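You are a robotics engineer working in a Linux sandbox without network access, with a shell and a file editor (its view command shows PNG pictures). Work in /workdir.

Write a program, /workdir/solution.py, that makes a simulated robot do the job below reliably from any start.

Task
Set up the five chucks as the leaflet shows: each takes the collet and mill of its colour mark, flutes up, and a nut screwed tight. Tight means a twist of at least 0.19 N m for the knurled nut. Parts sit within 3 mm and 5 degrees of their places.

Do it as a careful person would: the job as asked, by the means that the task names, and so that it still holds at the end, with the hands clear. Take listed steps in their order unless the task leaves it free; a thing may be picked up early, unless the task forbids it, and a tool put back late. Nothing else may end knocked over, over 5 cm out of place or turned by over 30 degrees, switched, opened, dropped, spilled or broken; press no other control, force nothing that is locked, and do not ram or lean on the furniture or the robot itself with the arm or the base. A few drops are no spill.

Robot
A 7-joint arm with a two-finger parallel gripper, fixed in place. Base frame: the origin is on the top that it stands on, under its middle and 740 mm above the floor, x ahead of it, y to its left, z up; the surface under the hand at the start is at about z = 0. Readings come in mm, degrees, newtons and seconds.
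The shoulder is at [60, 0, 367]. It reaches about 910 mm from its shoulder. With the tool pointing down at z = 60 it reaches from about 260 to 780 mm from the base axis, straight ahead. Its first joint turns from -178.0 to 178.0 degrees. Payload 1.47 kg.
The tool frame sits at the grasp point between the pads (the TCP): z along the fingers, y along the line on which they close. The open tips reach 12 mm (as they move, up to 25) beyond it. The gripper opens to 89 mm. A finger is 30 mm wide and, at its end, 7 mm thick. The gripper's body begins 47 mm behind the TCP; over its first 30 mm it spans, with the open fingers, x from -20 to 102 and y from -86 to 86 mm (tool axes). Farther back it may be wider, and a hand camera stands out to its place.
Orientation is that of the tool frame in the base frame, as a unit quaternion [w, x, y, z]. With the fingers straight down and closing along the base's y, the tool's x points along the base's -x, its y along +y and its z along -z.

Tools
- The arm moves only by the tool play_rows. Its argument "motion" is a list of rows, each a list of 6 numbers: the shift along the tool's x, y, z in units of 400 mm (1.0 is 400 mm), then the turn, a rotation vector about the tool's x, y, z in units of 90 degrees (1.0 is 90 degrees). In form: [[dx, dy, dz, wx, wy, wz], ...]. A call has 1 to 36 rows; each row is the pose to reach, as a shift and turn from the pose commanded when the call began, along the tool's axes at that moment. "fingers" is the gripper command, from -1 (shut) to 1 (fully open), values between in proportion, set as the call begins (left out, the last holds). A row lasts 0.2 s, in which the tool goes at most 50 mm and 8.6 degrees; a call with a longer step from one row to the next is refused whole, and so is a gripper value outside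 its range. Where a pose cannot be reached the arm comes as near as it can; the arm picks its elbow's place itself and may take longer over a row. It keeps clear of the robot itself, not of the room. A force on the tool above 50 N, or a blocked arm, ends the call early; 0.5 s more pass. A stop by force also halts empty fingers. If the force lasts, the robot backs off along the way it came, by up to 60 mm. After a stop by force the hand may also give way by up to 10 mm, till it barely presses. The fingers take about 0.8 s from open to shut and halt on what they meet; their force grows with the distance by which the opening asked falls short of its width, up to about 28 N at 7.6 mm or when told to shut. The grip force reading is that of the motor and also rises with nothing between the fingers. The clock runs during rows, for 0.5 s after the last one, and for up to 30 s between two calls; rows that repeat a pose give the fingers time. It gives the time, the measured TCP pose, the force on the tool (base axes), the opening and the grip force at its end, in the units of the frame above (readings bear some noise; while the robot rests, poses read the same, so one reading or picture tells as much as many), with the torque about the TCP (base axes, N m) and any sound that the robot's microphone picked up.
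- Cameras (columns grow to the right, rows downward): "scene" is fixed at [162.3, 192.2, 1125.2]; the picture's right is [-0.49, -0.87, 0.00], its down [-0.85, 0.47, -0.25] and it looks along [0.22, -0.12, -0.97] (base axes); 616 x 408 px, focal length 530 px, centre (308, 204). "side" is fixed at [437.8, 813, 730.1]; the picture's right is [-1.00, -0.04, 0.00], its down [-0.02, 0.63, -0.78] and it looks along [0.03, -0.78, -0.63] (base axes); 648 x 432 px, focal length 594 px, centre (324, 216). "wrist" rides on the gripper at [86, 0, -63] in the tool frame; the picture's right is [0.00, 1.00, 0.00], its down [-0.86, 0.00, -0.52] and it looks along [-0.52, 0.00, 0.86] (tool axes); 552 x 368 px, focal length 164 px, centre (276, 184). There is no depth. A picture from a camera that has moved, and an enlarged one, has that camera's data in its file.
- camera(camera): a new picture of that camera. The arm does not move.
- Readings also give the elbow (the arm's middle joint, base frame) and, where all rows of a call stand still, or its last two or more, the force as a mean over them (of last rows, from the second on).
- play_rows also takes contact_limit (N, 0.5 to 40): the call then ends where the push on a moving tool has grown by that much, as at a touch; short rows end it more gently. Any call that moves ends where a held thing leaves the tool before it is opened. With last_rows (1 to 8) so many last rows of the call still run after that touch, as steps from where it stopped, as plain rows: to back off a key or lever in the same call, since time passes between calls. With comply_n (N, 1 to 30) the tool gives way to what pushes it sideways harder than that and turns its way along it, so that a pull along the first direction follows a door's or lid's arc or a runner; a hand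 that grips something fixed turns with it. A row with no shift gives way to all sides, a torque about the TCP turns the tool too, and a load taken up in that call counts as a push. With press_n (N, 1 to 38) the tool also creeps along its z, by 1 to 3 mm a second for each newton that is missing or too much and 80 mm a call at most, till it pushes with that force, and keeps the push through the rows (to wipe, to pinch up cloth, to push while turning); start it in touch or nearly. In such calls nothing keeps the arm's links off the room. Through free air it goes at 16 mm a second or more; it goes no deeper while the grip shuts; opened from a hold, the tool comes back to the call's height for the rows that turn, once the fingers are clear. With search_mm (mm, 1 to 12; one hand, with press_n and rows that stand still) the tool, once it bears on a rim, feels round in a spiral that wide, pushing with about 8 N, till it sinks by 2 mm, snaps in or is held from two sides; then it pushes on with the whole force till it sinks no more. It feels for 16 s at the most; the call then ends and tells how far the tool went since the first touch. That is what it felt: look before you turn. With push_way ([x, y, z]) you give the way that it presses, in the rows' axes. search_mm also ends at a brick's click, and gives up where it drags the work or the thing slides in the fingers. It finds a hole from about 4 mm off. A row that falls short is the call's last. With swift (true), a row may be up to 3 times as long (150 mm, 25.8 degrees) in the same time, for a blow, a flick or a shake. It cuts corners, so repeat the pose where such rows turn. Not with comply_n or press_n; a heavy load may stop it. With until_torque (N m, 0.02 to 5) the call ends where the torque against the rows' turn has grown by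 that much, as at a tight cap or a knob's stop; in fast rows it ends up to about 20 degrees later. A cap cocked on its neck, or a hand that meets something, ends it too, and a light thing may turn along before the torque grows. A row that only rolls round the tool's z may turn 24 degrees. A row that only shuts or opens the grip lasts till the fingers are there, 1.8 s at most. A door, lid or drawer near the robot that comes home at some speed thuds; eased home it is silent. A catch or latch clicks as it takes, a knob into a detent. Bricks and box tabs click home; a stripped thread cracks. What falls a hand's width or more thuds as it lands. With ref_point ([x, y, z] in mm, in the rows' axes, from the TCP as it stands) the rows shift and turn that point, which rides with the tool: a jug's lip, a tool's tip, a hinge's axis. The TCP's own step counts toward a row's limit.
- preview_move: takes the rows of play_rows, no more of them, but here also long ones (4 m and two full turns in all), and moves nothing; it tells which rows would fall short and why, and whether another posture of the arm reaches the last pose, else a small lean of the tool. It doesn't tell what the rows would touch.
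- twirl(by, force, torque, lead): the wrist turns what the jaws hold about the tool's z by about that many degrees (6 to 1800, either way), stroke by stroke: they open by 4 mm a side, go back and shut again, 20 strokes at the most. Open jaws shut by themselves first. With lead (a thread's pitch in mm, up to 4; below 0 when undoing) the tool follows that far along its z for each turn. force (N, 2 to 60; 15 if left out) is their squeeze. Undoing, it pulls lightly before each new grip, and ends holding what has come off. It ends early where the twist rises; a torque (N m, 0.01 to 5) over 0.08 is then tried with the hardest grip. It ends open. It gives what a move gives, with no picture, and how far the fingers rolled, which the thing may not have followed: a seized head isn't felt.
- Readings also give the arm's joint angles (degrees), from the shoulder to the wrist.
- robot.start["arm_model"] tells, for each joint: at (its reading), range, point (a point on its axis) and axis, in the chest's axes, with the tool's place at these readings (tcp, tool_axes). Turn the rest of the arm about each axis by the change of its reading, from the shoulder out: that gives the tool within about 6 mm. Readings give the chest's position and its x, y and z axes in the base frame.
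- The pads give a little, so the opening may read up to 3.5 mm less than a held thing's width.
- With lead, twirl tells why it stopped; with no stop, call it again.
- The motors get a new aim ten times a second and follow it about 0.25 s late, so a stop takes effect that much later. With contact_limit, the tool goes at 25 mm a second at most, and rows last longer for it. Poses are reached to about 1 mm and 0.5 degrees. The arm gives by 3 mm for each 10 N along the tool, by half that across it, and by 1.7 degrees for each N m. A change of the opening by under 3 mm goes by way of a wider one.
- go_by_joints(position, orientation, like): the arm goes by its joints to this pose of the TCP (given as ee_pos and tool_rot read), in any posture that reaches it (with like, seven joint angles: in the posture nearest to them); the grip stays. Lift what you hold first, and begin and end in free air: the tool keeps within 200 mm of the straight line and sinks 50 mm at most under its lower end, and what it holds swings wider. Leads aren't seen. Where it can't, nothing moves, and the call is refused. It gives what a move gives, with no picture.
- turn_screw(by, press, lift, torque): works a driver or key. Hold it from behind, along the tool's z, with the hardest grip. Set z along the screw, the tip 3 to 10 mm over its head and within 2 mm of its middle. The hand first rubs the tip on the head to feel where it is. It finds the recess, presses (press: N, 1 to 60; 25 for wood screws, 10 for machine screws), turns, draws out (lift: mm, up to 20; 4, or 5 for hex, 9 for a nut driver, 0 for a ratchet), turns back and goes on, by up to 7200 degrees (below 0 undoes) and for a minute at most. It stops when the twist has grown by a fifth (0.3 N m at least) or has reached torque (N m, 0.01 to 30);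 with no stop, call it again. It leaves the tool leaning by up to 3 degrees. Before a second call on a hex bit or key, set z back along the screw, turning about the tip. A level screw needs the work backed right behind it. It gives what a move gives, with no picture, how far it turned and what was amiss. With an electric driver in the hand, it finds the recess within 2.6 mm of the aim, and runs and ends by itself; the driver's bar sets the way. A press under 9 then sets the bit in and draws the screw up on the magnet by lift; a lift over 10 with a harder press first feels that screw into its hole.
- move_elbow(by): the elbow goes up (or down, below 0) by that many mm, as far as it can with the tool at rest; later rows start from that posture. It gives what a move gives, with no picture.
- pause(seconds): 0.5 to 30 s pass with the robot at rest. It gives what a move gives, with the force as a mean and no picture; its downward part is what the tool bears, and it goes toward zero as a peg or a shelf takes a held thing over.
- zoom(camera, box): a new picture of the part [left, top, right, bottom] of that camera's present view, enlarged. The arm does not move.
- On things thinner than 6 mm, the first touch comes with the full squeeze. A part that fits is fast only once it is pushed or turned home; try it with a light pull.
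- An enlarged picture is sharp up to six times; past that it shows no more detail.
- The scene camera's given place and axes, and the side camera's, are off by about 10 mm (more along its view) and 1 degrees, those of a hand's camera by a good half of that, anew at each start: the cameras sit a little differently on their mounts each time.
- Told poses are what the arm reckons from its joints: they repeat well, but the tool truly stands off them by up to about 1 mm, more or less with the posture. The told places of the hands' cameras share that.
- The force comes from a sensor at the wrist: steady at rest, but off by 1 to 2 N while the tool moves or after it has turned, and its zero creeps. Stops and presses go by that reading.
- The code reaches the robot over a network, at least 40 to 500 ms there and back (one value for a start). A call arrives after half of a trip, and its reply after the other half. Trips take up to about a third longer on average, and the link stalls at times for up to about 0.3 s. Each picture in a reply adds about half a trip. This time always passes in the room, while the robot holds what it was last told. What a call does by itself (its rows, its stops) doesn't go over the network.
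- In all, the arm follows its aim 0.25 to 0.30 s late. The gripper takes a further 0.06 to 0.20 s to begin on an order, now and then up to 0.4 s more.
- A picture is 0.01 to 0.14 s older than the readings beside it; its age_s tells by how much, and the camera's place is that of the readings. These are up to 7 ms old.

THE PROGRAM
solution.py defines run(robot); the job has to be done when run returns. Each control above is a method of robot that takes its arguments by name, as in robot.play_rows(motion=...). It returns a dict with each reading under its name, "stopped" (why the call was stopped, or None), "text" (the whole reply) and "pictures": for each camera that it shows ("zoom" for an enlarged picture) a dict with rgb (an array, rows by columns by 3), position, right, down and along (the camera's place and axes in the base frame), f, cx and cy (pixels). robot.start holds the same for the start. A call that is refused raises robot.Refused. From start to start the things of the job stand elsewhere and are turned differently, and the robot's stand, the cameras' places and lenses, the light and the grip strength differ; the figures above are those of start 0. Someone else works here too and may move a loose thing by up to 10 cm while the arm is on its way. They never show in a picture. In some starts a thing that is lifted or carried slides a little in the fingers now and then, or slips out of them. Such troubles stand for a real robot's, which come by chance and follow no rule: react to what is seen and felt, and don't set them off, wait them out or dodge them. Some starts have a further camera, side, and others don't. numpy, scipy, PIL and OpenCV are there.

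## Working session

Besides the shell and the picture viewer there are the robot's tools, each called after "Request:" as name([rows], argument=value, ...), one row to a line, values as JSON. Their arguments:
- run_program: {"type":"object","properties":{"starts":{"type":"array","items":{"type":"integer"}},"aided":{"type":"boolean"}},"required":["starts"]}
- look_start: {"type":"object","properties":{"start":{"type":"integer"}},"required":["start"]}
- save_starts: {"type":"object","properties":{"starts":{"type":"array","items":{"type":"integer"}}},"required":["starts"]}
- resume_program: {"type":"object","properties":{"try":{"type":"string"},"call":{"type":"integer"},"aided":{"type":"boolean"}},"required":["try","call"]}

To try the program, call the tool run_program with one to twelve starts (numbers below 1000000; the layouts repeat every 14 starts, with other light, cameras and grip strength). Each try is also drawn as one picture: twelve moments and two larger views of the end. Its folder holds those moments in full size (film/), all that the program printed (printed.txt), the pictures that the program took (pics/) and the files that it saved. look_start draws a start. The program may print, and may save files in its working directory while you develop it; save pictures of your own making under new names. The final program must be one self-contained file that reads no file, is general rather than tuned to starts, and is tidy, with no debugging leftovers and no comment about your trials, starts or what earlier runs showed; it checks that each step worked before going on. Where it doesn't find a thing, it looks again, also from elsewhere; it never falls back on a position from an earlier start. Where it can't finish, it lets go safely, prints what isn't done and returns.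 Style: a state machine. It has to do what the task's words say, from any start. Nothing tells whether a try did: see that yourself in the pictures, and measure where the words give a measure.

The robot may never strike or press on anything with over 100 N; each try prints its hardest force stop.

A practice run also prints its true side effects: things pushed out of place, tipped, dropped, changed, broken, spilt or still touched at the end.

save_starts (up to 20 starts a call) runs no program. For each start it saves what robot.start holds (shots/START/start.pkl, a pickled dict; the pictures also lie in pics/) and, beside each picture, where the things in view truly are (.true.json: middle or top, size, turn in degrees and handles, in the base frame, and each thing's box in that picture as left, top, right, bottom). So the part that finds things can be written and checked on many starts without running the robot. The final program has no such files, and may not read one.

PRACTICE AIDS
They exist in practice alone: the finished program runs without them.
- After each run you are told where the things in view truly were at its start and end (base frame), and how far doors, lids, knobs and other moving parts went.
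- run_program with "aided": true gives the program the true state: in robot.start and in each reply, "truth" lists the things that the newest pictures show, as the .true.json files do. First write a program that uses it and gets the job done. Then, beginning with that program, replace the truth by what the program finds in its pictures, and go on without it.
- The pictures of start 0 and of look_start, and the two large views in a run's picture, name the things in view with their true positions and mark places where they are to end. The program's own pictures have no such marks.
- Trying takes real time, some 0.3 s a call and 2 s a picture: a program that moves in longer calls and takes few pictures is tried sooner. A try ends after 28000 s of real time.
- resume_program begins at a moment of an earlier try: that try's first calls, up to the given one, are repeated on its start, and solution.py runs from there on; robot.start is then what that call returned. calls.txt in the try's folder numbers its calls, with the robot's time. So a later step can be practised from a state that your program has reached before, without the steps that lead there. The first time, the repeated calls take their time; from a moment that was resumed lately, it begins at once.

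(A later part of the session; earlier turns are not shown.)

```bash
cd /workdir/dev; cat src/60_bench.py src/70_parts.py
```

```text
# ---------------------------------------------------------------- fixtures

COLOURS = ("red", "yellow", "green", "blue", "white")
CHUCK_X, LABEL_Z = 82. * np.arange(-2, 3), 34.2
PANEL = Frame(np.array([0., -97., 3.]), rot(0, -28))


def rim(half_x, half_y, z):
    """Points round a rectangle."""
    xs, ys = (np.linspace(-h, h, int(h / 25) + 3)[1:-1] for h in (half_x, half_y))
    return np.r_[grid(xs, (-half_y, half_y), [z]), grid((-half_x, half_x), ys, [z])]


def slab_pattern(shade, half_x, half_y, z):
    return [(shade, np.r_[rim(half_x - 4, half_y - 4, z), rim(half_x - 25, half_y - 25, z)], 1),
            (shade, rim(half_x + 5, half_y + 5, z), -.5)]


BLOCK_PATTERN = [(DARK, grid(CHUCK_X[1:] - 41, (-50, 45), [LABEL_Z]), .5),
                 ("mat", grid(CHUCK_X, (-30, 40), [LABEL_Z]), -.5)]
RACK_PATTERN = slab_pattern("wood", 143, 75, 20)
TRAY_PATTERN = slab_pattern("white", 115, 75, 8)
LEAFLET_PATTERN = [
    ("white", PANEL.points(grid((-206, -150, -50, 50, 150, 206), [0], (6, 30, 130, 240, 292))), 1),
    ("white", PANEL.points(grid((-215, 215), [0], (10, 70, 140, 210, 280))), -.4),
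    ("white", PANEL.points(grid((-190, -70, 70, 190), [0], (-9, 303))), -.4),
    ("mat", rim(205, 90, 3), -.6)]


def leaflet_solids(frame):
    return [Solid(frame @ PANEL, (-211, -1, 0), (211, 6, 298)), Solid(frame, (-211, -97, 0), (211, 97, 6)),
            Solid(frame, (-135, -40, 0), (135, 90, 120)), Solid(frame, (-135, 0, 0), (135, 60, 220))]


def block_solids(frame):
    solids = [Solid(frame, (-210, -60, 0), (210, 60, 34))]
    for x in CHUCK_X:
        chuck = frame @ Frame.flat(x, 0)
        solids += [Solid.cylinder(chuck, 32, 34, 60), Solid.cylinder(chuck, 22, 60, 92)]
    return solids


def panel_edges():
    sides = grid((-210, 210), [0], np.linspace(20, 280, 10))
    ends = grid(np.linspace(-190, 190, 10), [0], (0, 297))
    along = np.repeat([UP, [1, 0, 0]], 20, 0)
    return [Edge(np.r_[sides, ends], along, np.tile(UP * 150, (40, 1)), "lighter")]


def label_edges():
    back = grid(np.linspace(-22, 22, 6), [-37.5], [LABEL_Z])
    sides = grid((-27, 27), np.linspace(-42, -54, 3), [LABEL_Z])
    points, along = np.r_[back, sides], np.repeat(np.eye(3)[:2], 6, 0)
    shifts = np.repeat(grid(CHUCK_X, [0], [0]), len(points), 0)
    return [Edge(np.tile(points, (5, 1)) + shifts, np.tile(along, (5, 1)), shifts + [0, -50, LABEL_Z], "lighter")]


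def mat_outline(views):
    """The convex outline of as much of the mat as the views show."""
    xs, ys = np.arange(-800, 1400, 10), np.arange(-1300, 1300, 10)
    points = grid(xs, ys, [0]).reshape(len(ys), len(xs), 3)
    mat = np.zeros(points.shape[:2], np.uint8)
    for view in views:
        seen = sample(mat_pixels(view.rgb).astype(np.float32), view.project(points)) > .5
        mat |= cv2.morphologyEx(seen.astype(np.uint8), cv2.MORPH_OPEN, np.ones((7, 7), np.uint8))
    if not mat.any():
        raise Trouble("the bench is not in sight")
    return cv2.convexHull(points[mat > 0][:, :2].astype(np.float32))


def find_top(views):
    middle, size, yaw = cv2.minAreaRect(mat_outline(views))
    return Solid(Frame.flat(*middle, yaw), (-size[0] / 2, -size[1] / 2, -100), (size[0] / 2, size[1] / 2, 0))


def spots(top, pitch, z=0.):
    """A sheet of points that covers the bench."""
    xs, ys = (np.arange(top.low[k], top.high[k], pitch) for k in (0, 1))
    return top.frame.points(grid(xs, ys, [z])).reshape(len(ys), len(xs), 3)


def find_fixture(views, top, pattern, screens, turns=180):
    """The frame at which a pattern fits on the bench, or None."""
    poses = np.array([(x, y, yaw) for x, y, _ in spots(top, 45).reshape(-1, 3) for yaw in range(0, turns, 15)])
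    frame, score = search(lambda frames: match(views, pattern, frames, screens), poses, (45, 45, 15))
    note("fixture", round(score, 2))
    return frame if score > .25 else None


def find_block(views, screens):
    """The block's frame, and the colours of its labels from chuck to chuck."""
    def labels(frames):
        points = frames.points(grid((-23, 0, 23), (-43, -56), [LABEL_Z])[[0, 2, 3, 5]])
        places = np.stack([points + (frames.R @ [x, 0, 0])[..., None, :] for x in CHUCK_X])
        return votes(views, COLOURS, places, screens).mean(-1)

    def score(frames):
        return labels(frames).max(0).mean(0) + match(views, BLOCK_PATTERN, frames, screens)

    seeds = np.concatenate([blobs(view, colour, LABEL_Z, 350, 3500) for view in views for colour in COLOURS[:4]])
    seeds = seeds[np.unique((seeds / 30).round(), axis=0, return_index=True)[1]]
    if len(seeds):
        poses = np.array([[*(seed - rot(2, yaw) @ [x, -50, 0])[:2], yaw]
                          for seed in seeds for x in CHUCK_X for yaw in range(0, 360, 10)])
        frame, _ = search(score, poses, (12, 12, 8), rounds=5)
        shares = labels(frame).T
        chucks, colours = linear_sum_assignment(shares, maximize=True)
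        note("labels", shares[chucks, colours].round(2).tolist())
        if shares[chucks, colours].mean() > .35:
            return frame, [COLOURS[k] for k in colours]
    raise Trouble("the block is not in sight")


def fit_block(views, block, screens, reaches, calibrate=False, least_share=.1):
    """The block's frame, fitted to its labels' edges; corrects the mount too if asked."""
    mount = views[0].mount
    start = np.r_[0., 0., 0., mount.error] if calibrate else np.zeros(3)

    def sightings(values):
        frame = block @ Frame.flat(*values[:3])
        return [(view, mount.true(view.told, values[3:] if calibrate else None), frame, label_edges)
                for view in views]

    spread = np.array([10, 10, 3, 6, 6, 6, .7, .7, .7])[:len(start)]
    values, share = align(start, spread, sightings, reaches, screens + block_solids(block)[1:])
    note("block fit", values.round(2).tolist(), round(share, 2))
    if share < least_share:
        raise Trouble("the block's labels are not where they were")
    if calibrate:
        mount.error = values[3:]
    return block @ Frame.flat(*values[:3])


def fit_leaflet(views, leaflet):
    def sightings(values):
        return [(view, view.camera, leaflet @ Frame.flat(*values) @ PANEL, panel_edges) for view in views]

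    values, share = align(np.zeros(3), np.array([8, 8, 2]), sightings, (10, 6))
    note("leaflet fit", values.round(1).tolist(), round(share, 2))
    return leaflet @ Frame.flat(*values)


def find_cloth(views, top, screens):
    """Cylinders that stand in for the heap of cloth."""
    pitch = 5
    sheet = spots(top, pitch, 20)
    depth = pitch * cv2.distanceTransform((votes(views, ["yellow"], sheet, screens)[0] > .5).astype(np.uint8),
                                          cv2.DIST_L2, 5)
    solids = []
    while depth.max() > 24 and len(solids) < 6:
        radius, middle = depth.max(), sheet.reshape(-1, 3)[depth.argmax()]
        solids.append(Solid.cylinder(Frame.flat(*middle[:2]), radius - 8, 0, 10 + .6 * radius))
        depth[length(sheet - middle) < radius] = 0
    return solids


class Bench:
    """Where the bench and the big things on it stand."""

    def __init__(self, wide_views, views):
        self.top = find_top(wide_views)
        leaflet = find_fixture(wide_views, self.top, LEAFLET_PATTERN, [], 360)
        self.leaflet = leaflet_solids(fit_leaflet(views, leaflet)) if leaflet else []
        self.screens = self.leaflet[:1] + STAND[:4]
        block, self.colours = find_block(views, self.screens)
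        self.block = fit_block(views, block, self.screens, (7, 4, 2))
        rack, tray = (find_fixture(views, self.top, pattern, self.screens) for pattern in (RACK_PATTERN, TRAY_PATTERN))
        self.rack = [Solid(rack, (-143, -75, 0), (143, 75, 17))] if rack else []
        self.tray = [Solid(tray, (-115, -75, 0), (115, 75, 8)), Solid(tray, (-100, -58, 0), (100, 58, 12))] if tray else []
        self.cloth = find_cloth(views, self.top, self.screens)

    def add_rack_step(self, mills):
        """The rack is higher along the side on which the mills stand."""
        sides = [self.rack[0].frame.local(mill.frame.p)[1] for mill in mills if distance_to(self.rack, mill.frame.p) < 0]
        if sides:
            low, high = sorted((0, 75 * np.sign(np.median(sides))))
            self.rack.append(Solid(self.rack[0].frame, (-143, low, 0), (143, high, 27)))

    def holes(self):
        """The floors of the rack's holes."""
        return [hole for rack in self.rack[:1] for hole in rack.frame.points(grid(56 * np.arange(-2, 3), (-39, 39), [5]))]

    def chuck(self, colour, z=0.):
        return Frame(self.block.point([CHUCK_X[self.colours.index(colour)], 0, z]))

    def block_stands(self, view, screens):
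        """Whether a view shows the labels where they should be, and no mat where the block should."""
        screens = screens + self.screens + [Solid.cylinder(self.chuck(colour), radius, 35, top) for colour in COLOURS
                                            for radius, top in ((29, 60), (24, 102), (7, 150))]

        def share(points, amiss):
            seen = view.sees(points, screens)
            return (seen * amiss).sum() / (seen.sum() + 3)

        labels = [self.block.points(grid((x - 22, x + 22), (-43, -55), [LABEL_Z])) for x in CHUCK_X]
        blank = [view.shows(shade_of(colour), points) < .3 for colour, points in zip(self.colours, labels)]
        sides = [grid(np.linspace(-200, 200, 21), [y], [LABEL_Z]) for y in (-55, 55)]
        sides += [grid([x], np.linspace(-50, 50, 11), [LABEL_Z]) for x in (-204, 204)]
        return (share(np.concatenate(labels), np.concatenate(blank)) < .45
                and all(share(side, view.shows("mat", side)) < .25 for side in map(self.block.points, sides)))

    def covers(self):
        """What may hide a loose part from the camera."""
        return self.screens + [Solid(self.block, (-205, -55, 0), (205, 55, 33)),
                               Solid(self.block, (-185, -20, 0), (185, 20, 90))]

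    def unseen(self, views, detail):
        """The places within reach that too few views show at this many pixels a mm."""
        places = spots(self.top, 25, 20).reshape(-1, 3)
        places[block_solids(self.block)[0].distance(places) < 0, 2] += LABEL_Z
        room = np.minimum(distance_to(self.covers() + self.leaflet + self.cloth, places), PLATE.distance(places + UP * 60))
        places = places[(room > 15) & (reach_of(places) < 880) & (self.inset(places) > 10)]
        seen = sum(view.sees(places, self.covers()) * np.minimum(view.focal / length(places - view.camera.p) / detail, 1) ** 2
                   for view in views)
        return places[seen < 1.3]

    def inset(self, places):
        """How far the places lie within the bench's edge."""
        return -Solid(self.top.frame, (*self.top.low[:2], -1e4), (*self.top.high[:2], 1e4)).distance(places)

    def solids(self):
        return [self.top] + block_solids(self.block) + self.leaflet + self.rack + self.tray + self.cloth

    def walls(self):
        """Nothing is known of the room beyond the bench and the robot's own sweep."""
        walls, base = [], self.top.frame.local(SHOULDER)
        for k in (0, 1):
            low, high = np.full(3, -5e3), np.full(3, 5e3)
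            axis = np.arange(3) == k
            walls += [Solid(self.top.frame, np.where(axis, max(self.top.high[k] + 60, base[k] + 370), low), high),
                      Solid(self.top.frame, low, np.where(axis, min(self.top.low[k] - 60, base[k] - 370), high))]
        return walls

    def headroom(self):
        """The space in which loose parts may stand unknown."""
        return [solid._replace(high=(*solid.high[:2], z)) for solid, z in zip([self.top] + self.rack, (50, 100))]

    def level(self, point):
        """The height of the surface that a loose part at this point would rest on."""
        flats = self.rack + self.tray[:1] + self.leaflet[1:2] + block_solids(self.block)[:1]
        return max([solid.high[2] for solid in flats if solid.distance(np.r_[point[:2], 1]) < 0], default=0.)


# ------------------------------------------------------------------- parts

ASKEW, LYING = 5., 50.


def facing(frames, eye):
    """The frames of round parts, turned about their axes so that x faces the eye."""
    x, y, _ = np.moveaxis(((eye - frames.p)[..., None, :] @ frames.R)[..., 0, :], -1, 0)
    return Frame(frames.p, frames.R @ rot(2, bearing(y, x)))


def arc(radius, z, half_angle, count):
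    return rot(2, np.linspace(-half_angle, half_angle, count)) @ [radius, 0, z]


def round_edge(points, inside, shade):
    return Edge(points, unit(np.cross(UP, points)), np.broadcast_to(inside, points.shape), shade)


def outline(view, frame, rings, shade):
    """The outline, in a view, of a stack of rings given as radius and height."""
    points = np.concatenate([circle(radius, z, 72) for radius, z in rings])
    pixels = np.clip(view.project(frame.points(points)), -1e4, 1e4).astype(np.float32)
    return round_edge(points[cv2.convexHull(pixels, returnPoints=False)[:, 0]], points.mean(0), shade)


def flanks(view, frame, radius, heights, shade):
    """The two sides of a cylinder whose frame faces the view."""
    reach = np.degrees(np.arccos(min(1, radius / max(frame.local(view.camera.p)[0], 1))))
    points = np.concatenate([arc(radius, z, reach, 2) for z in heights])
    return Edge(points, np.broadcast_to(UP, points.shape), points * UP, shade)


def drum(radius, bottom, top, scale):
    """The outline of a short cylinder seen from above its +x side, scaled about its middle."""
    ring = circle(radius, 0, 16)
    ring[:, 2] = -np.sign(ring[:, 0].round()) * (top - bottom) / 2
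    return scale * ring + UP * (top + bottom) / 2


class Part:
    """A round part. Its frame is at its foot, with z up its axis."""
    kind = ""
    radius = height = taper = 0.
    mark = 0.   # how far above its foot lies the middle of what the camera goes by
    tips = 0.   # how far above its foot the fingertips hold it
    lift = 0.   # the rise that frees it from a hole or a peg
    seat = 0.   # the height of its foot when it is set into a chuck
    entry = 0.  # the height at which its foot first comes near what is on the chuck

    def __init__(self, colour):
        self.colour = colour
        self.shades = [shade_of(colour)]
        self.frame = None
        self.done = False
        self.failures = 0

    def __str__(self):
        return f"{self.kind} of the {self.colour} chuck"

    def surroundings(self, frame, margin):
        """Points that enclose the part at this frame, with a margin."""
        rims = frame.points(np.r_[circle(self.radius, 0, 8), circle(self.radius, self.height, 8)])
        return (rims[:, None] + circle(margin, 0, 8)).reshape(-1, 3)

    def solid(self):
        return Solid.cylinder(self.frame, self.radius, 0, self.height)

    def spheres(self, frame):
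        """Spheres that stand in for the part at this frame."""
        return np.c_[frame.points(self.shape[:, :3]), self.shape[:, 3]]

    def on_chuck(self):
        return self.frame is not None and self.frame.p[2] > 55 and self.tilt() < LYING

    def tilt(self):
        return angle_between(self.frame.z, UP)

    def grip(self, lean=0., higher=0.):
        """The tool's frame in the part's; a positive lean raises the camera's side.

        On a lying part, the fingers' lower corners reach only a little past its axis.
        """
        axes = rot(1, -lean) @ rot(0, 180)
        if self.tilt() < LYING:
            across, height = -np.clip(lean / 4, -7, 7), self.tips - lean ** 2 / 800
        else:
            past = min(self.radius - 1.5, 7) / np.cos(np.radians(lean))
            across, height = np.sign(lean) * (15 - past), self.tips + 2
        return Frame(UP * (height + higher) - axes @ [across, 0, tip_reach(2 * self.radius)], axes)

    def rests(self):
        """The ways it can rest on a surface, each with its mark over the origin."""
        lying = rot(1, 90 - self.taper)
        frames = [Frame(np.zeros(3))]
        frames += [Frame.flat(0, 0, yaw) @ Frame(UP * self.radius - lying[:, 2] * self.mark, lying)
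                   for yaw in range(0, 360, 15)]
        return frames

    def score(self, views, frames, screens=(), pattern=None, doubt=.002):
        """How much the views look as if the part were at each of the frames.

        A pattern is the points that have the part's shade, and those round them that do not.
        doubt is the weight of a view that shows nothing, which is counted in as well.
        """
        total, seen = 0., doubt
        for view in views:
            turned, mark = facing(frames, view.camera.p), frames.point(UP * self.mark)
            toward = view.camera.p - mark
            size = self.mark_size(angle_between(toward, frames.z)) * view.focal / length(toward)
            weight = view.sees(mark, screens) * np.minimum(size / 12, 1) ** 2
            pixels = [view.project(turned.points(points)) for points in pattern or self.pattern]
            within, around = (np.array([sample(view.mask(shade), at).mean(-1) for shade in self.shades]) for at in pixels)
            total = total + weight * ((within - around) / (.7 * within + .3)).max(0)
            seen = seen + weight
        return total / seen

    def mark_size(self, slant):
        """How large what the camera goes by looks from this far off the axis."""
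        return 2 * self.radius

    def spot(self, views, frames, reach, pitch, screens=(), doubt=.002):
        """The best fit among the frames, shifted level by up to reach; with its score."""
        steps = np.arange(-reach, reach + .1, pitch)
        shifts = grid(steps, steps, [0])
        tried = Frame(np.concatenate([frame.p + shifts for frame in frames]),
                      np.repeat([frame.R for frame in frames], len(shifts), 0))
        scores = self.score(views, tried, screens, doubt=doubt)
        return tried.pick(scores.argmax()), scores.max()

    def refit(self, views, frame):
        return self.fit(views, frame, (3, 3, .01, .01, .01))

    def locate(self, views, frame, reach):
        """Where the part rests, within reach of frame."""
        spotted, score = self.spot(views, [frame], reach, 1)
        (frame, share), (moved, moved_share) = self.refit(views, frame), self.refit(views, spotted)
        if moved_share > share + .1:
            frame, share = moved, moved_share
        note("locate", self.kind, self.colour, frame, score, share)
        if min(score, share) < .35:
            raise Trouble(f"the {self} is not where it was")
        return frame

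    def locate_held(self, views, frame):
        """Where the part is in the fingers, in which it may have slid."""
        shifts = np.arange(-20, 10)
        scores = self.score(views, Frame(frame.p + np.outer(shifts, UP), np.tile(frame.R, (len(shifts), 1, 1))))
        slid = min(shifts[scores > scores.max() - .2], key=abs)
        fitted, share = self.fit(views, frame.moved(UP * slid), (1, 1, .01, .01, .01))
        if length(fitted.p - frame.p) > 2.5:
            fitted, share = self.fit(views, fitted, (4, 4, 4, 5, 5))
        note("held", self.kind, self.colour, frame, fitted, slid, scores.max(), share)
        return fitted if share > .4 else frame

    def seated(self, views, seat):
        """Whether the views show the part at its seat on the chuck."""
        fitted, share = self.refit(views, seat)
        note("seated", self.colour, self.score(views, fitted), share, fitted.p - seat.p)
        return share > .42 and length(fitted.p - seat.p) < 3.5

    def examine(self, views, frame, level, screens):
        """How the part rests near frame, on a surface at this level, going by close views; None if it does not."""
        mark = frame.point(UP * self.mark)
        frames = [frame] + [rest.moved([*mark[:2], level]) for rest in self.rests()]
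        frame, score = self.spot(views, frames, 12, 1.5, screens)
        frame, share = self.fit(views, frame, (3, 3, 3, 8, 8), screens)
        note("examine", self.kind, self.colour, frame, score, share)
        if score < .5:
            return None
        return Frame(frame.p) if angle_between(frame.z, UP) < ASKEW else frame

    def fit(self, views, frame, spread, screens=()):
        """The frame fitted to the part's edges, and the share of them that fit.

        spread is how far it may be off along the base's axes and in its two tilts.
        """
        middle = frame @ Frame(UP * self.mark)

        def placed(values):
            return middle.moved(values[:3]) @ Frame(np.zeros(3), turn([*values[3:], 0])) @ Frame(-UP * self.mark)

        def sightings(values):
            frames = [facing(placed(values), view.camera.p) for view in views]
            return [(view, view.camera, f, partial(self.edges, view, f)) for view, f in zip(views, frames)]

        values, share = align(np.zeros(5), np.array(spread), sightings, (4, 3, 2, 1), screens)
        return placed(values), share


class Collet(Part):
    kind = "collet"
    radius, height, taper = 16., 40., 8.5
    mark, tips, lift, seat, entry = 34., 27., 20., 62., 92.
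    shape = beads(UP * 10, UP * 29, 12, 15)
    pattern = drum(16, 30, 37, .8), drum(16, 30, 37, 1.25)

    def edges(self, view, frame):
        return [outline(view, frame, ((16, 30), (16, 35), (12.5, 40)), self.shades[0])]


class Mill(Part):
    kind = "mill"
    mark, tips, lift, seat, entry = 46.5, 54., 32., 62., 102.
    SIZES = {"red": (12, 83), "yellow": (8, 72), "green": (16, 92), "blue": (10, 76), "white": (14, 86)}

    def __init__(self, colour):
        super().__init__(colour)
        diameter, self.height = self.SIZES[colour]
        self.radius = diameter / 2
        self.shape = np.c_[grid([0], [0], np.linspace(4, self.height - 4, 9)), np.full(9, self.radius)]

    @cached_property
    def pattern(self):
        r = self.radius
        beyond = np.r_[grid([r], [0], (28, 35, 58, 65)), grid([0], (-r - 4, r + 4), (44, 49))]
        return np.r_[arc(r, 44, 45, 3), arc(r, 49, 45, 3)], beyond

    def seated(self, views, seat):
        """The band merges with the collet, but seen steeply the flutes stand out against it."""
        views = [view for view in views if angle_between(view.camera.p - seat.point(UP * self.mark), UP) < 34]
        pattern = [np.concatenate([arc(self.radius, z, 40, 5) for z in zs]) for zs in ((44, 47, 50), (56, 58, 60))]
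        score = self.score(views, seat, pattern=pattern)
        note("seated", self.colour, score)
        return score > .3

    def mark_size(self, slant):
        return np.minimum(2 * self.radius, 11 * np.sin(np.radians(slant)))

    def edges(self, view, frame):
        r = self.radius + .3
        return [round_edge(np.r_[arc(r, 41, 50, 9), arc(r, 52, 50, 9)], [r, 0, self.mark], self.shades[0]),
                flanks(view, frame, r, np.linspace(43, 50, 7), self.shades[0])]


class Nut(Part):
    kind = "nut"
    radius, height = 27., 22.
    mark, tips, lift, seat, entry = 11., 11., 12., 85., 154.
    shape = np.c_[circle(16, 11, 10), np.full(10, 11)]
    pattern = drum(27, 0, 20, .87), drum(27, 0, 20, 1.17)

    def __init__(self, colour):
        super().__init__(colour)
        self.shades = [DARK, DARK + " pale"]  # its top may mirror a lamp
        self.turned = 0.

    def rests(self):
        return [Frame(np.zeros(3))]

    def refit(self, views, frame):
        """A nut may rest askew, with one side on a peg or an edge."""
        level = super().refit(views, frame)
        tilted = self.fit(views, level[0], (3, 3, 3, 5, 5))
        return tilted if angle_between(tilted[0].z, UP) > ASKEW and tilted[1] > level[1] else level

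    def edges(self, view, frame):
        return [outline(view, frame, ((27, 0), (27, 19), (24, 22)), "darker"),
                round_edge(circle(13.2, 22, 32), UP * 22, "any")]


def peaks(image, sheet, size, count):
    """The points of a sheet at which an image has its strongest patches of about this size."""
    response = cv2.GaussianBlur(image, (0, 0), size) - cv2.GaussianBlur(image, (0, 0), 2 * size)
    top = (response >= cv2.dilate(response, np.ones((9, 9)))) & (response > .02)
    return sheet[top][np.argsort(-response[top])[:count]]


class Finder:
    """Looks for loose parts in the views of a survey."""

    def __init__(self, views, bench):
        self.views, self.bench = views, bench
        self.screens = bench.covers()
        self.seeds = {}

    def places(self, part):
        """Where the views agree that there is something of the part's shade."""
        shade = part.shades[0]
        if shade not in self.seeds:
            self.seeds[shade] = []
            for z in (12, 35, 51):
                sheet = spots(self.bench.top, 3, z)
                image = votes(self.views, [shade], sheet, self.screens)[0]
                self.seeds[shade] += list(peaks(image, sheet, 6 if part.kind == "nut" else 2.5, 20))
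        return self.seeds[shade] + [hole + UP * part.mark for hole in self.bench.holes()]

    def candidates(self, part):
        """Scores and frames at which the part may be, the likeliest first."""
        found, fixtures = [], block_solids(self.bench.block) + self.bench.leaflet[:1] + STAND
        for seed in self.places(part):
            level = self.bench.level(seed)
            views = [view for view in self.views if view.sees(seed, self.screens) > 0]
            frames = [rest.moved([*seed[:2], level]) for rest in part.rests()]
            if part.kind != "nut" and any(length(hole - seed * [1, 1, 0]) < 10 for hole in self.bench.holes()):
                frames[0] = Frame.flat(*seed[:2], z=5)
            frames = [frame for frame in frames if abs(frame.point(UP * part.mark)[2] - seed[2]) < 13]
            if frames and views:
                frame, _ = part.spot(views, frames, 6, 3, self.screens, doubt=.25)
                frame, score = part.spot(views, [frame], 4, 1, self.screens, doubt=.25)
                score -= .2 * (angle_between(frame.z, UP) > LYING) + .15 * (level > 30)
                if score > .1 and gap(frame, part.shape, fixtures) > -4:
                    found.append((score, frame))
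        distinct = []
        for score, frame in sorted(found, key=lambda entry: -entry[0]):
            if all(length(frame.point(UP * part.mark) - other.point(UP * part.mark)) > 35 for _, other in distinct):
                distinct.append((score, frame))
        return distinct
```

```bash
cd /workdir/dev; cat src/80_plan.py; cat rec.py ed.py lg.py ev.py load.py
```

```text
# ---------------------------------------------------------------- planning

LEANS = (0, -10, 10, -20, 20, -30, 30, -38, 38, -45, 45, -52, 52)
LYING_LEANS = (-45, -38, -52, 52, 60, -60, 68)
FINGER_ROOM = 12.
MOST_ROLL = 148.
# Ways out from a grasp, each as a shift and a step back along the fingers.
BACKWARD = [(0, 0, 0, 60)]
UPWARD = [(0, 0, 45, 30), (0, 0, 80, 0)]
SIDEWAYS = [(*way, 0) for way in circle(60, 25, 8)]


class Plan(NamedTuple):
    """A row of tool poses, and the posture in which to begin it."""
    cost: float
    path: list = None
    posture: np.ndarray = None
    stroke: float = 0.


NO_PLAN = Plan(np.inf)
cost_of = attrgetter("cost")


def posture_cost(q):
    swivel = np.sin(np.radians(q[..., 1])) * np.sin(np.radians(q[..., 2]))
    stretch = np.maximum(52 - q[..., 3], 0)
    cramp = np.maximum(25 - joint_margin(q), 0)
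    return ((swivel / .4) ** 2 + (q[..., 2] / 80) ** 2 + (q[..., 4] / 60) ** 2 + (q[..., 6] / 110) ** 4
            + (stretch / 6) ** 2 + (cramp / 10) ** 2)


def usable(q):
    return (joint_margin(q) > 8) & (q[..., 3] > 38) & (np.abs(q[..., 2]) < 115)


def crowding(gaps, least, ample):
    """A cost that grows as a gap shrinks from ample, and is endless under least."""
    return np.where(gaps < least, np.inf, 4 * (np.maximum(ample - gaps, 0) / (ample - least)) ** 2)


def hand_cost(tools, spheres, solids):
    """For each option, how closely the hand passes the solids in any of its poses."""
    doubt = np.clip(-spheres[:, 2] - 72, 0, 6)
    centres = np.stack([tool.points(spheres[:, :3]) for tool in tools])
    middle = centres.mean((0, 1, 2))
    extent = length(centres - middle).max() + 60
    cost = np.zeros(centres.shape[1])
    for solid in solids:
        if solid.distance(middle) < extent:
            gaps = solid.distance(centres).min(0) - spheres[:, 3]
            cost += np.where(gaps.min(1) < 1, np.inf, 2 * crowding((gaps - doubt).min(1), -5, 14))
    return cost


def choose(tools, costs, solids, stroke=0.):
    """The best of several rows of tool poses, with a posture that can follow it.

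    tools lists, for each step, the poses of all options. With a stroke, the last
    joint must be free to turn on by that much at the last step.
    """
    options = np.flatnonzero(np.isfinite(costs))
    rolls = np.arange(-MOST_ROLL, MOST_ROLL - stroke, 1.5)
    last = tools[-1].pick(options)
    qs = postures(Frame(last.p[:, None], last.R[:, None]), rolls).reshape(-1, 7)
    options = np.repeat(options, 4 * len(rolls))
    kept = np.flatnonzero(usable(qs))
    kept = kept[link_frames(qs[kept])[3].p[:, 2] > 290]
    kept = kept[::len(kept) // 3000 * 2 + 1]
    options, chain = options[kept], [qs[kept]]
    for tool in tools[-2::-1]:
        chain.insert(0, nearest_posture(tool.pick(options), chain[0]))
    chain = np.stack(chain, 1)
    smooth = (length(np.diff(link_frames(chain)[3].p, axis=1)) < 170).all(1)
    cost = costs[options] + posture_cost(chain + np.eye(7)[6] * stroke / 2).max(1)
    order = np.flatnonzero(usable(chain).all(1) & smooth)
    order = order[np.argsort(cost[order])]
    turning = np.outer(np.arange(30, stroke + 1, 30), np.eye(7)[6])
    best = NO_PLAN
    for i in range(0, len(order), 150):
        batch = order[i:i + 150]
        if cost[batch[0]] >= best.cost:
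            break
        frames = link_frames(np.concatenate([chain[batch], chain[batch, -1:] + turning], 1))
        total = cost[batch] + crowding(self_gap(frames).min(1), 2, 25) + crowding(arm_gap(frames, solids).min(1), 10, 40)
        k = batch[total.argmin()]
        if total.min() < best.cost:
            best = Plan(total.min(), [tool.pick(options[k]) for tool in tools], chain[k, 0], stroke)
    return best


def round_about(frame, grip, pitch):
    """The tool's poses for a grip on a part at frame, all round the part's axis."""
    angles = np.arange(0, 360, pitch)
    return frame @ Frame(np.zeros((len(angles), 3)), rot(2, angles)) @ grip


def step_back(tools, grip):
    """A camera that looks down a part's axis is drawn back, to see the part's side too."""
    return tools.moved(-unit(tools.z * [1, 1, 0]) * (70 if grip.R[2, 0] > .25 else 0))


def lowest_tip(part, grip):
    """How far above a held part's foot the fingers end."""
    return grip.points(grid((-15, 15), [0], [tip_reach(2 * part.radius)]))[:, 2].min()


def plan_pick(part, grip, solids, slack):
    """The path runs: look, hover, lifted, grasp. Slack lets the palm pass that much closer."""
    width = 2 * part.radius
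    empty = np.r_[hand_spheres(width + FINGER_ROOM), finger_spheres(width)]
    laden = hand_spheres(width, part.spheres(grip.inverse()) - [0, 0, 0, 3])
    for spheres in (empty, laden):
        spheres[spheres[:, 2] < -30, 3] -= slack
    grasps = round_about(facing(part.frame, part.frame.p + [1, 0, 1e3]), grip, 3.75)
    level = np.abs(grasps.R[:, 2, 1]) < (.05 if part.tilt() > LYING else .3)
    free = np.flatnonzero(level & np.isfinite(hand_cost([grasps], empty, solids)))
    lift = max(part.lift, part.entry + 8 - part.frame.p[2]) if part.on_chuck() else part.lift
    over = max(lift, part.height + 3 - lowest_tip(part, grip))
    best = NO_PLAN
    for extra, rise, exits in ((0, lift, BACKWARD), (1, lift, UPWARD), (3, over, SIDEWAYS)):
        if len(free) and extra + 4 < best.cost:
            grasp, exits = grasps.pick(np.repeat(free, len(exits))), np.tile(exits, (len(free), 1))
            lifted = grasp.moved(UP * rise)
            passed = [lifted.moved(share * (exits[:, :3] - grasp.z * exits[:, 3:])) for share in (0, .3, .6, 1)]
            look = step_back(passed[-1], grip)
            costs = extra + hand_cost([look, grasp] + passed, empty, solids) + hand_cost(passed, laden, solids) / 4
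            best = min(best, choose([look, passed[-1], lifted, grasp], costs, solids), key=cost_of)
    return best


def plan_place(part, grip, target, rise, solids, strokes=(0,)):
    """The path runs: look, hover, release."""
    release = round_about(target, grip, 7.5)
    hover = release.moved(UP * rise)
    look = step_back(hover, grip)
    width = 2 * part.radius
    spheres = np.r_[hand_spheres(width + FINGER_ROOM - 2), finger_spheres(width)]
    best = NO_PLAN
    for extra, stroke in enumerate(strokes):
        if extra < best.cost:
            poses = [look] + [release.moved(UP * rise * share) for share in (0, .3, .6, 1)]
            poses += [release @ Frame(UP * 4.5, rot(2, roll)) for roll in np.arange(0, stroke + 1, 7.5) if stroke]
            plan = choose([look, hover, release], extra + hand_cost(poses, spheres, solids), solids, stroke)
            best = min(best, plan, key=cost_of)
    return best


def release_height(part, grip):
    """The height of a part's foot at which the fingers let go of it over a chuck."""
    return part.seat if part.kind == "nut" else max(part.seat, part.entry + 2.5 - lowest_tip(part, grip))


def plan_insert(part, grip, chuck, solids):
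    foot = release_height(part, grip)
    strokes = (240, 180, 120, 90, 60) if part.kind == "nut" else (0,)
    return plan_place(part, grip, chuck.moved(UP * foot), part.entry + 22 - foot, solids, strokes)


def plan_park(part, grip, near, bench, solids):
    """A plan to set a part down on a free spot of the mat that is easy to reach."""
    places = spots(bench.top, 20, 15).reshape(-1, 3)
    others = [solid for solid in solids if solid is not bench.top]
    room = np.min([distance_to(others, places), distance_to(others, places + UP * 90) - 20, bench.inset(places)], 0)
    cost = length(places - near) + 8 * np.maximum(90 - room, 0) + 5 * np.maximum(np.abs(reach_of(places) - 450) - 140, 0)
    for _ in range(8):
        place = places[np.where(room > 50, cost, np.inf).argmin()]
        plan = plan_place(part, grip, Frame.flat(*place[:2]), 50, solids)
        if plan.path:
            break
        cost[length(places - place) < 90] = np.inf
    return plan


def plan_transfer(part, bench, solids):
    """The best grip on a part with which it can also be set down, and a plan to pick it.

    A nut has to be held squarely, so one that cannot be picked up so is only moved
    to a better spot; the last value tells whether that is the case.
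    """
    lying = part.tilt() > LYING
    for slack in (0, 3, 6):
        best, least = None, np.inf
        for higher, lean in product((0, 3.5), LYING_LEANS if lying else LEANS):
            grip = part.grip(lean, higher)
            parking = part.kind == "nut" and (lean != 0 or part.tilt() > ASKEW)
            cost = (lean / (40 if lying else 18)) ** 2 + 2 * bool(lean) + 2 * higher + 4 * parking
            pick = plan_pick(part, grip, solids, slack) if cost < least else NO_PLAN
            if cost + pick.cost < least:
                place = (plan_park(part, grip, part.frame.p, bench, solids) if parking
                         else plan_insert(part, grip, bench.chuck(part.colour), solids))
                if place.path:
                    best, least = (grip, pick, parking), cost + pick.cost
        if best:
            return best
    raise Trouble(f"the hand cannot get at the {part}")


def plan_look(points, distance, slants, headings, rolls, solids, screens):
    """A plan to aim the camera at the points, past the screens.

    Its line of sight is off the vertical by one of the slants, toward one of the
    headings; the camera's side of the hand is turned to one of the rolls.
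    """
    slant, heading, roll = grid(slants, headings, rolls).T
    axes = rot(2, heading) @ rot(1, -slant) @ rot(2, roll - heading) @ rot(1, -20) @ rot(0, 180)
    tools = Frame(points.mean(0) - axes @ (WRIST_CAMERA.p + distance * rot(1, -20)[:, 2]), axes)
    eyes = tools.point(WRIST_CAMERA.p)[:, None]
    hidden = np.any([hides(screen, eyes, points) for screen in screens], 0).mean(1)
    costs = crowding(gap(tools, hand_spheres(WIDE), solids), 25, 60) + np.where(hidden > .7, np.inf, 20 * hidden)
    costs += ((slant - slants[0]) / 10) ** 2 + ((heading - headings[0]) / 25) ** 2 + ((roll - rolls[0]) / 20) ** 2
    return choose([tools], costs, solids)




# ---- development only: recorder
import pickle as _pickle, time as _time, traceback as _tb
_run = run
LOG = []
class _Rec:
    def __init__(s, robot):
        s._r = robot; s.start = robot.start; s.Refused = robot.Refused
        s._add('start', {}, robot.start)
    def _add(s, name, kw, r):
        d = {k: v for k, v in r.items() if k != 'pictures'}
        d['pictures'] = {c: {k: v for k, v in p.items() if k != 'rgb'} for c, p in r.get('pictures', {}).items()}
        d['text'] = '\n'.join(l for l in d.get('text', '').split('\n') if not l.startswith('truth'))
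        LOG.append(dict(name=name, kw=kw, reply=d, wall=_time.time(), cpu=_time.process_time(),
                        stack=[f.name for f in _tb.extract_stack()[-9:-2]]))
    def __getattr__(s, name):
        def f(**kw):
            try: r = getattr(s._r, name)(**kw)
            except s._r.Refused as e:
                s._add(name, kw, dict(refused=str(e))); raise
            s._add(name, kw, r); return r
        return f
def _plain(x):
    if isinstance(x, Frame): return dict(F=(x.p, x.R))
    if isinstance(x, (tuple, list)): return [_plain(y) for y in x]
    return x
def run(robot):
    np.set_printoptions(precision=1, suppress=True, linewidth=170)
    try: _run(_Rec(robot))
    finally:
        _pickle.dump(dict(log=LOG, notes=_plain(NOTES)), open('log.pkl', 'wb'))
        print('calls', len(LOG), 'wall', round(LOG[-1]['wall'] - LOG[0]['wall']), 'cpu', round(LOG[-1]['cpu'] - LOG[0]['cpu']))
import glob
def path(f): return glob.glob(f"/workdir/dev/src/{f}*.py")[0] if isinstance(f,int) else f
def sub(f,a,b):
    f=path(f); s=open(f).read(); assert s.count(a)==1,(f,a,s.count(a)); open(f,'w').write(s.replace(a,b))
def between(f,a,b,new):
    f=path(f); s=open(f).read(); assert s.count(a)==1,(f,a,s.count(a)); i=s.index(a); j=s.index(b,i+1) if b else len(s); open(f,'w').write(s[:i]+new+s[j:])
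from load import *
exec(src())
def thaw(x):
    if isinstance(x,dict) and 'F' in x: return Frame(*x['F'])
    if isinstance(x,list): return [thaw(y) for y in x]
    return x
def toolof(r): return Frame(np.array(r['ee_pos']),Rotation.from_quat(np.roll(r['tool_rot'],-1)).as_matrix())
class Run:
    def __init__(s,name):
        s.name=name=name if '_start' in name else name.replace('_','_start')
        d=pickle.load(open(f'/workdir/runs/{name}/log.pkl','rb')); s.L=d['log']; s.N=thaw(d['notes']); s.m=Mount()
        files=sorted(glob.glob(f'/workdir/runs/{name}/pics/*.png'),key=lambda f:int(os.path.basename(f).split('_')[0]))
        n0=int(os.path.basename(files[0]).split('_')[0]); rest=[f for f in files if int(os.path.basename(f).split('_')[0])>n0 or not s.L[0]['reply']['pictures']]
        for i,l in enumerate(s.L):
            r=l['reply']
            if 'ee_pos' in r: tool,o,q=toolof(r),r['opening'],np.array(r['joint angles'])
            l['tool'],l['opening'],l['q']=tool,o,q
            for c,p in r['pictures'].items():
                p['file']=f'/workdir/runs/{name}/pics/{n0:03d}_{c}.png' if i==0 else rest.pop(0)
                if c=='wrist' or l['kw'].get('camera')=='wrist': s.m.compare(Frame(np.array(p['position'])),tool); l['pic']=p
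        for n in s.notes('mount'): s.m.error=n[2]
        if os.path.exists(f'/tmp/cal_{name}.pkl'): s.m.error,s.block=thaw(pickle.load(open(f'/tmp/cal_{name}.pkl','rb')))
        s.bias=np.mean(s.m.offsets,0); s.gain=1.
        W=[i for i,l in enumerate(s.L) if l['name']=='camera' and 'pic' in l][:7]
        if W: s.gain=np.median([s.view(i).gain*np.ones(3) for i in W],0)
    def notes(s,*k): return [n for n in s.N if n[1] in k]
    def view(s,i):
        while 'pic' not in s.L[i]: i-=1
        p=s.L[i]['pic']; return View(dict(p,rgb=np.ascontiguousarray(cv2.imread(p['file'])[:,:,::-1])),s.m,s.L[i]['opening'],s.gain)
    def brief(s,i):
        l=s.L[i]; r=l['reply']; kw={k:(np.round(v,1).tolist() if k in('like','position') else v) for k,v in l['kw'].items() if k not in('motion','orientation','camera','position')}
        if 'motion' in l['kw']: kw['m']=(len(l['kw']['motion']),(np.array(l['kw']['motion'][-1])*[400,400,400,90,90,90]).round(1).tolist())
        x=[t[:90] for t in r.get('text','').split('\n') if any(w in t for w in('stop','reach','sound','went','hear'))]
        return ' '.join(map(str,[i,l['name'],kw,'->',r.get('refused','')]+([r['ee_pos'],'F',r['force'],'o',r['opening'],l['q'].round()] if 'ee_pos' in r else [])+x))
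def draw(v,solids,im=None,col=(255,0,255)):
    im=v.rgb.clip(0,255).astype(np.uint8) if im is None else im
    for s in solids:
        if s.round:
            for z in (s.low[2],s.high[2]): cv2.polylines(im,[np.int32(np.clip(v.project(s.frame.points(circle(s.high[0],z))),-5e3,5e3)*16)],True,col,1,cv2.LINE_AA,4)
        else:
            P=grid(*zip(s.low,s.high)); u=np.int32(np.clip(v.project(s.frame.points(P)),-5e3,5e3)*16)
            for i in range(8):
                for j in range(i):
                    if (P[i]!=P[j]).sum()==1: cv2.line(im,tuple(u[i]),tuple(u[j]),col,1,cv2.LINE_AA,4)
    return im
if __name__=='__main__':
    R=Run(sys.argv[1])
    if len(sys.argv)>2:
        for i in range(int(sys.argv[2]),int(sys.argv[3])):
            for n in R.notes('state','trouble'):
                if n[0]==i: print('  #',n[1:])
            print(R.brief(i))
    else:
        for n in R.notes('trouble'): print(n)
# summary of runs: python ev.py 011
from lg import *
import re
for d in sorted(glob.glob(f'/workdir/runs/{sys.argv[1]}_start*'),key=lambda d:int(d.split('start')[-1])):
    name=os.path.basename(d); s=int(name.split('start')[-1])
    if not os.path.exists(d+'/log.pkl'): print(name,'no log'); continue
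    D=pickle.load(open(d+'/log.pkl','rb')); N=thaw(D['notes']); L=D['log']
    tight=[(round(n[2]),round(n[3],2)) for n in N if n[1]=='tight']
    print(s,'L%d'%(s%14),'t',round(max(l['reply'].get('time',0) for l in L)),'surveys',sum(n[1:3]==['state','SURVEY'] for n in N),'searches',sum(n[1:3]==['state','SEARCH'] for n in N),'exam',sum(n[1]=='examine' for n in N),'feel',sum('search_mm' in l['kw'] for l in L),'ref',sum('refused' in l['reply'] for l in L),' '.join('%d/%.2f'%t for t in tight))
import pickle,cv2,glob,sys,os,json,numpy as np,time
sys.path.insert(0,'/workdir/dev')
from mont import mont
from tr import truth
np.set_printoptions(precision=1,suppress=True,linewidth=170)
def src(pat='*'):
    return ''.join(open(f).read() for f in sorted(glob.glob(f'/workdir/dev/src/{pat}.py')))
def load(run):
    d=pickle.load(open(f'/workdir/runs/{run}/log.pkl','rb')); L=d['log']
    files=sorted(glob.glob(f'/workdir/runs/{run}/pics/*.png'),key=lambda f:int(os.path.basename(f).split('_')[0]))
    n0=int(os.path.basename(files[0]).split('_')[0])
    rest=[f for f in files if int(os.path.basename(f).split('_')[0])>n0 or not L[0]['reply']['pictures']]
    for i,l in enumerate(L):
        for c,p in l['reply']['pictures'].items():
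            f=f'/workdir/runs/{run}/pics/{n0:03d}_{c}.png' if i==0 else rest.pop(0)
            p['rgb']=np.ascontiguousarray(cv2.imread(f)[:,:,::-1])
    load.notes=d['notes']
    return L
def show(ims,cols,name='a'):
    cv2.imwrite(f'/workdir/view/{name}.png',mont([np.ascontiguousarray(i[:,:,::-1]) if i.ndim==3 else np.dstack([i]*3) for i in ims],cols))
```

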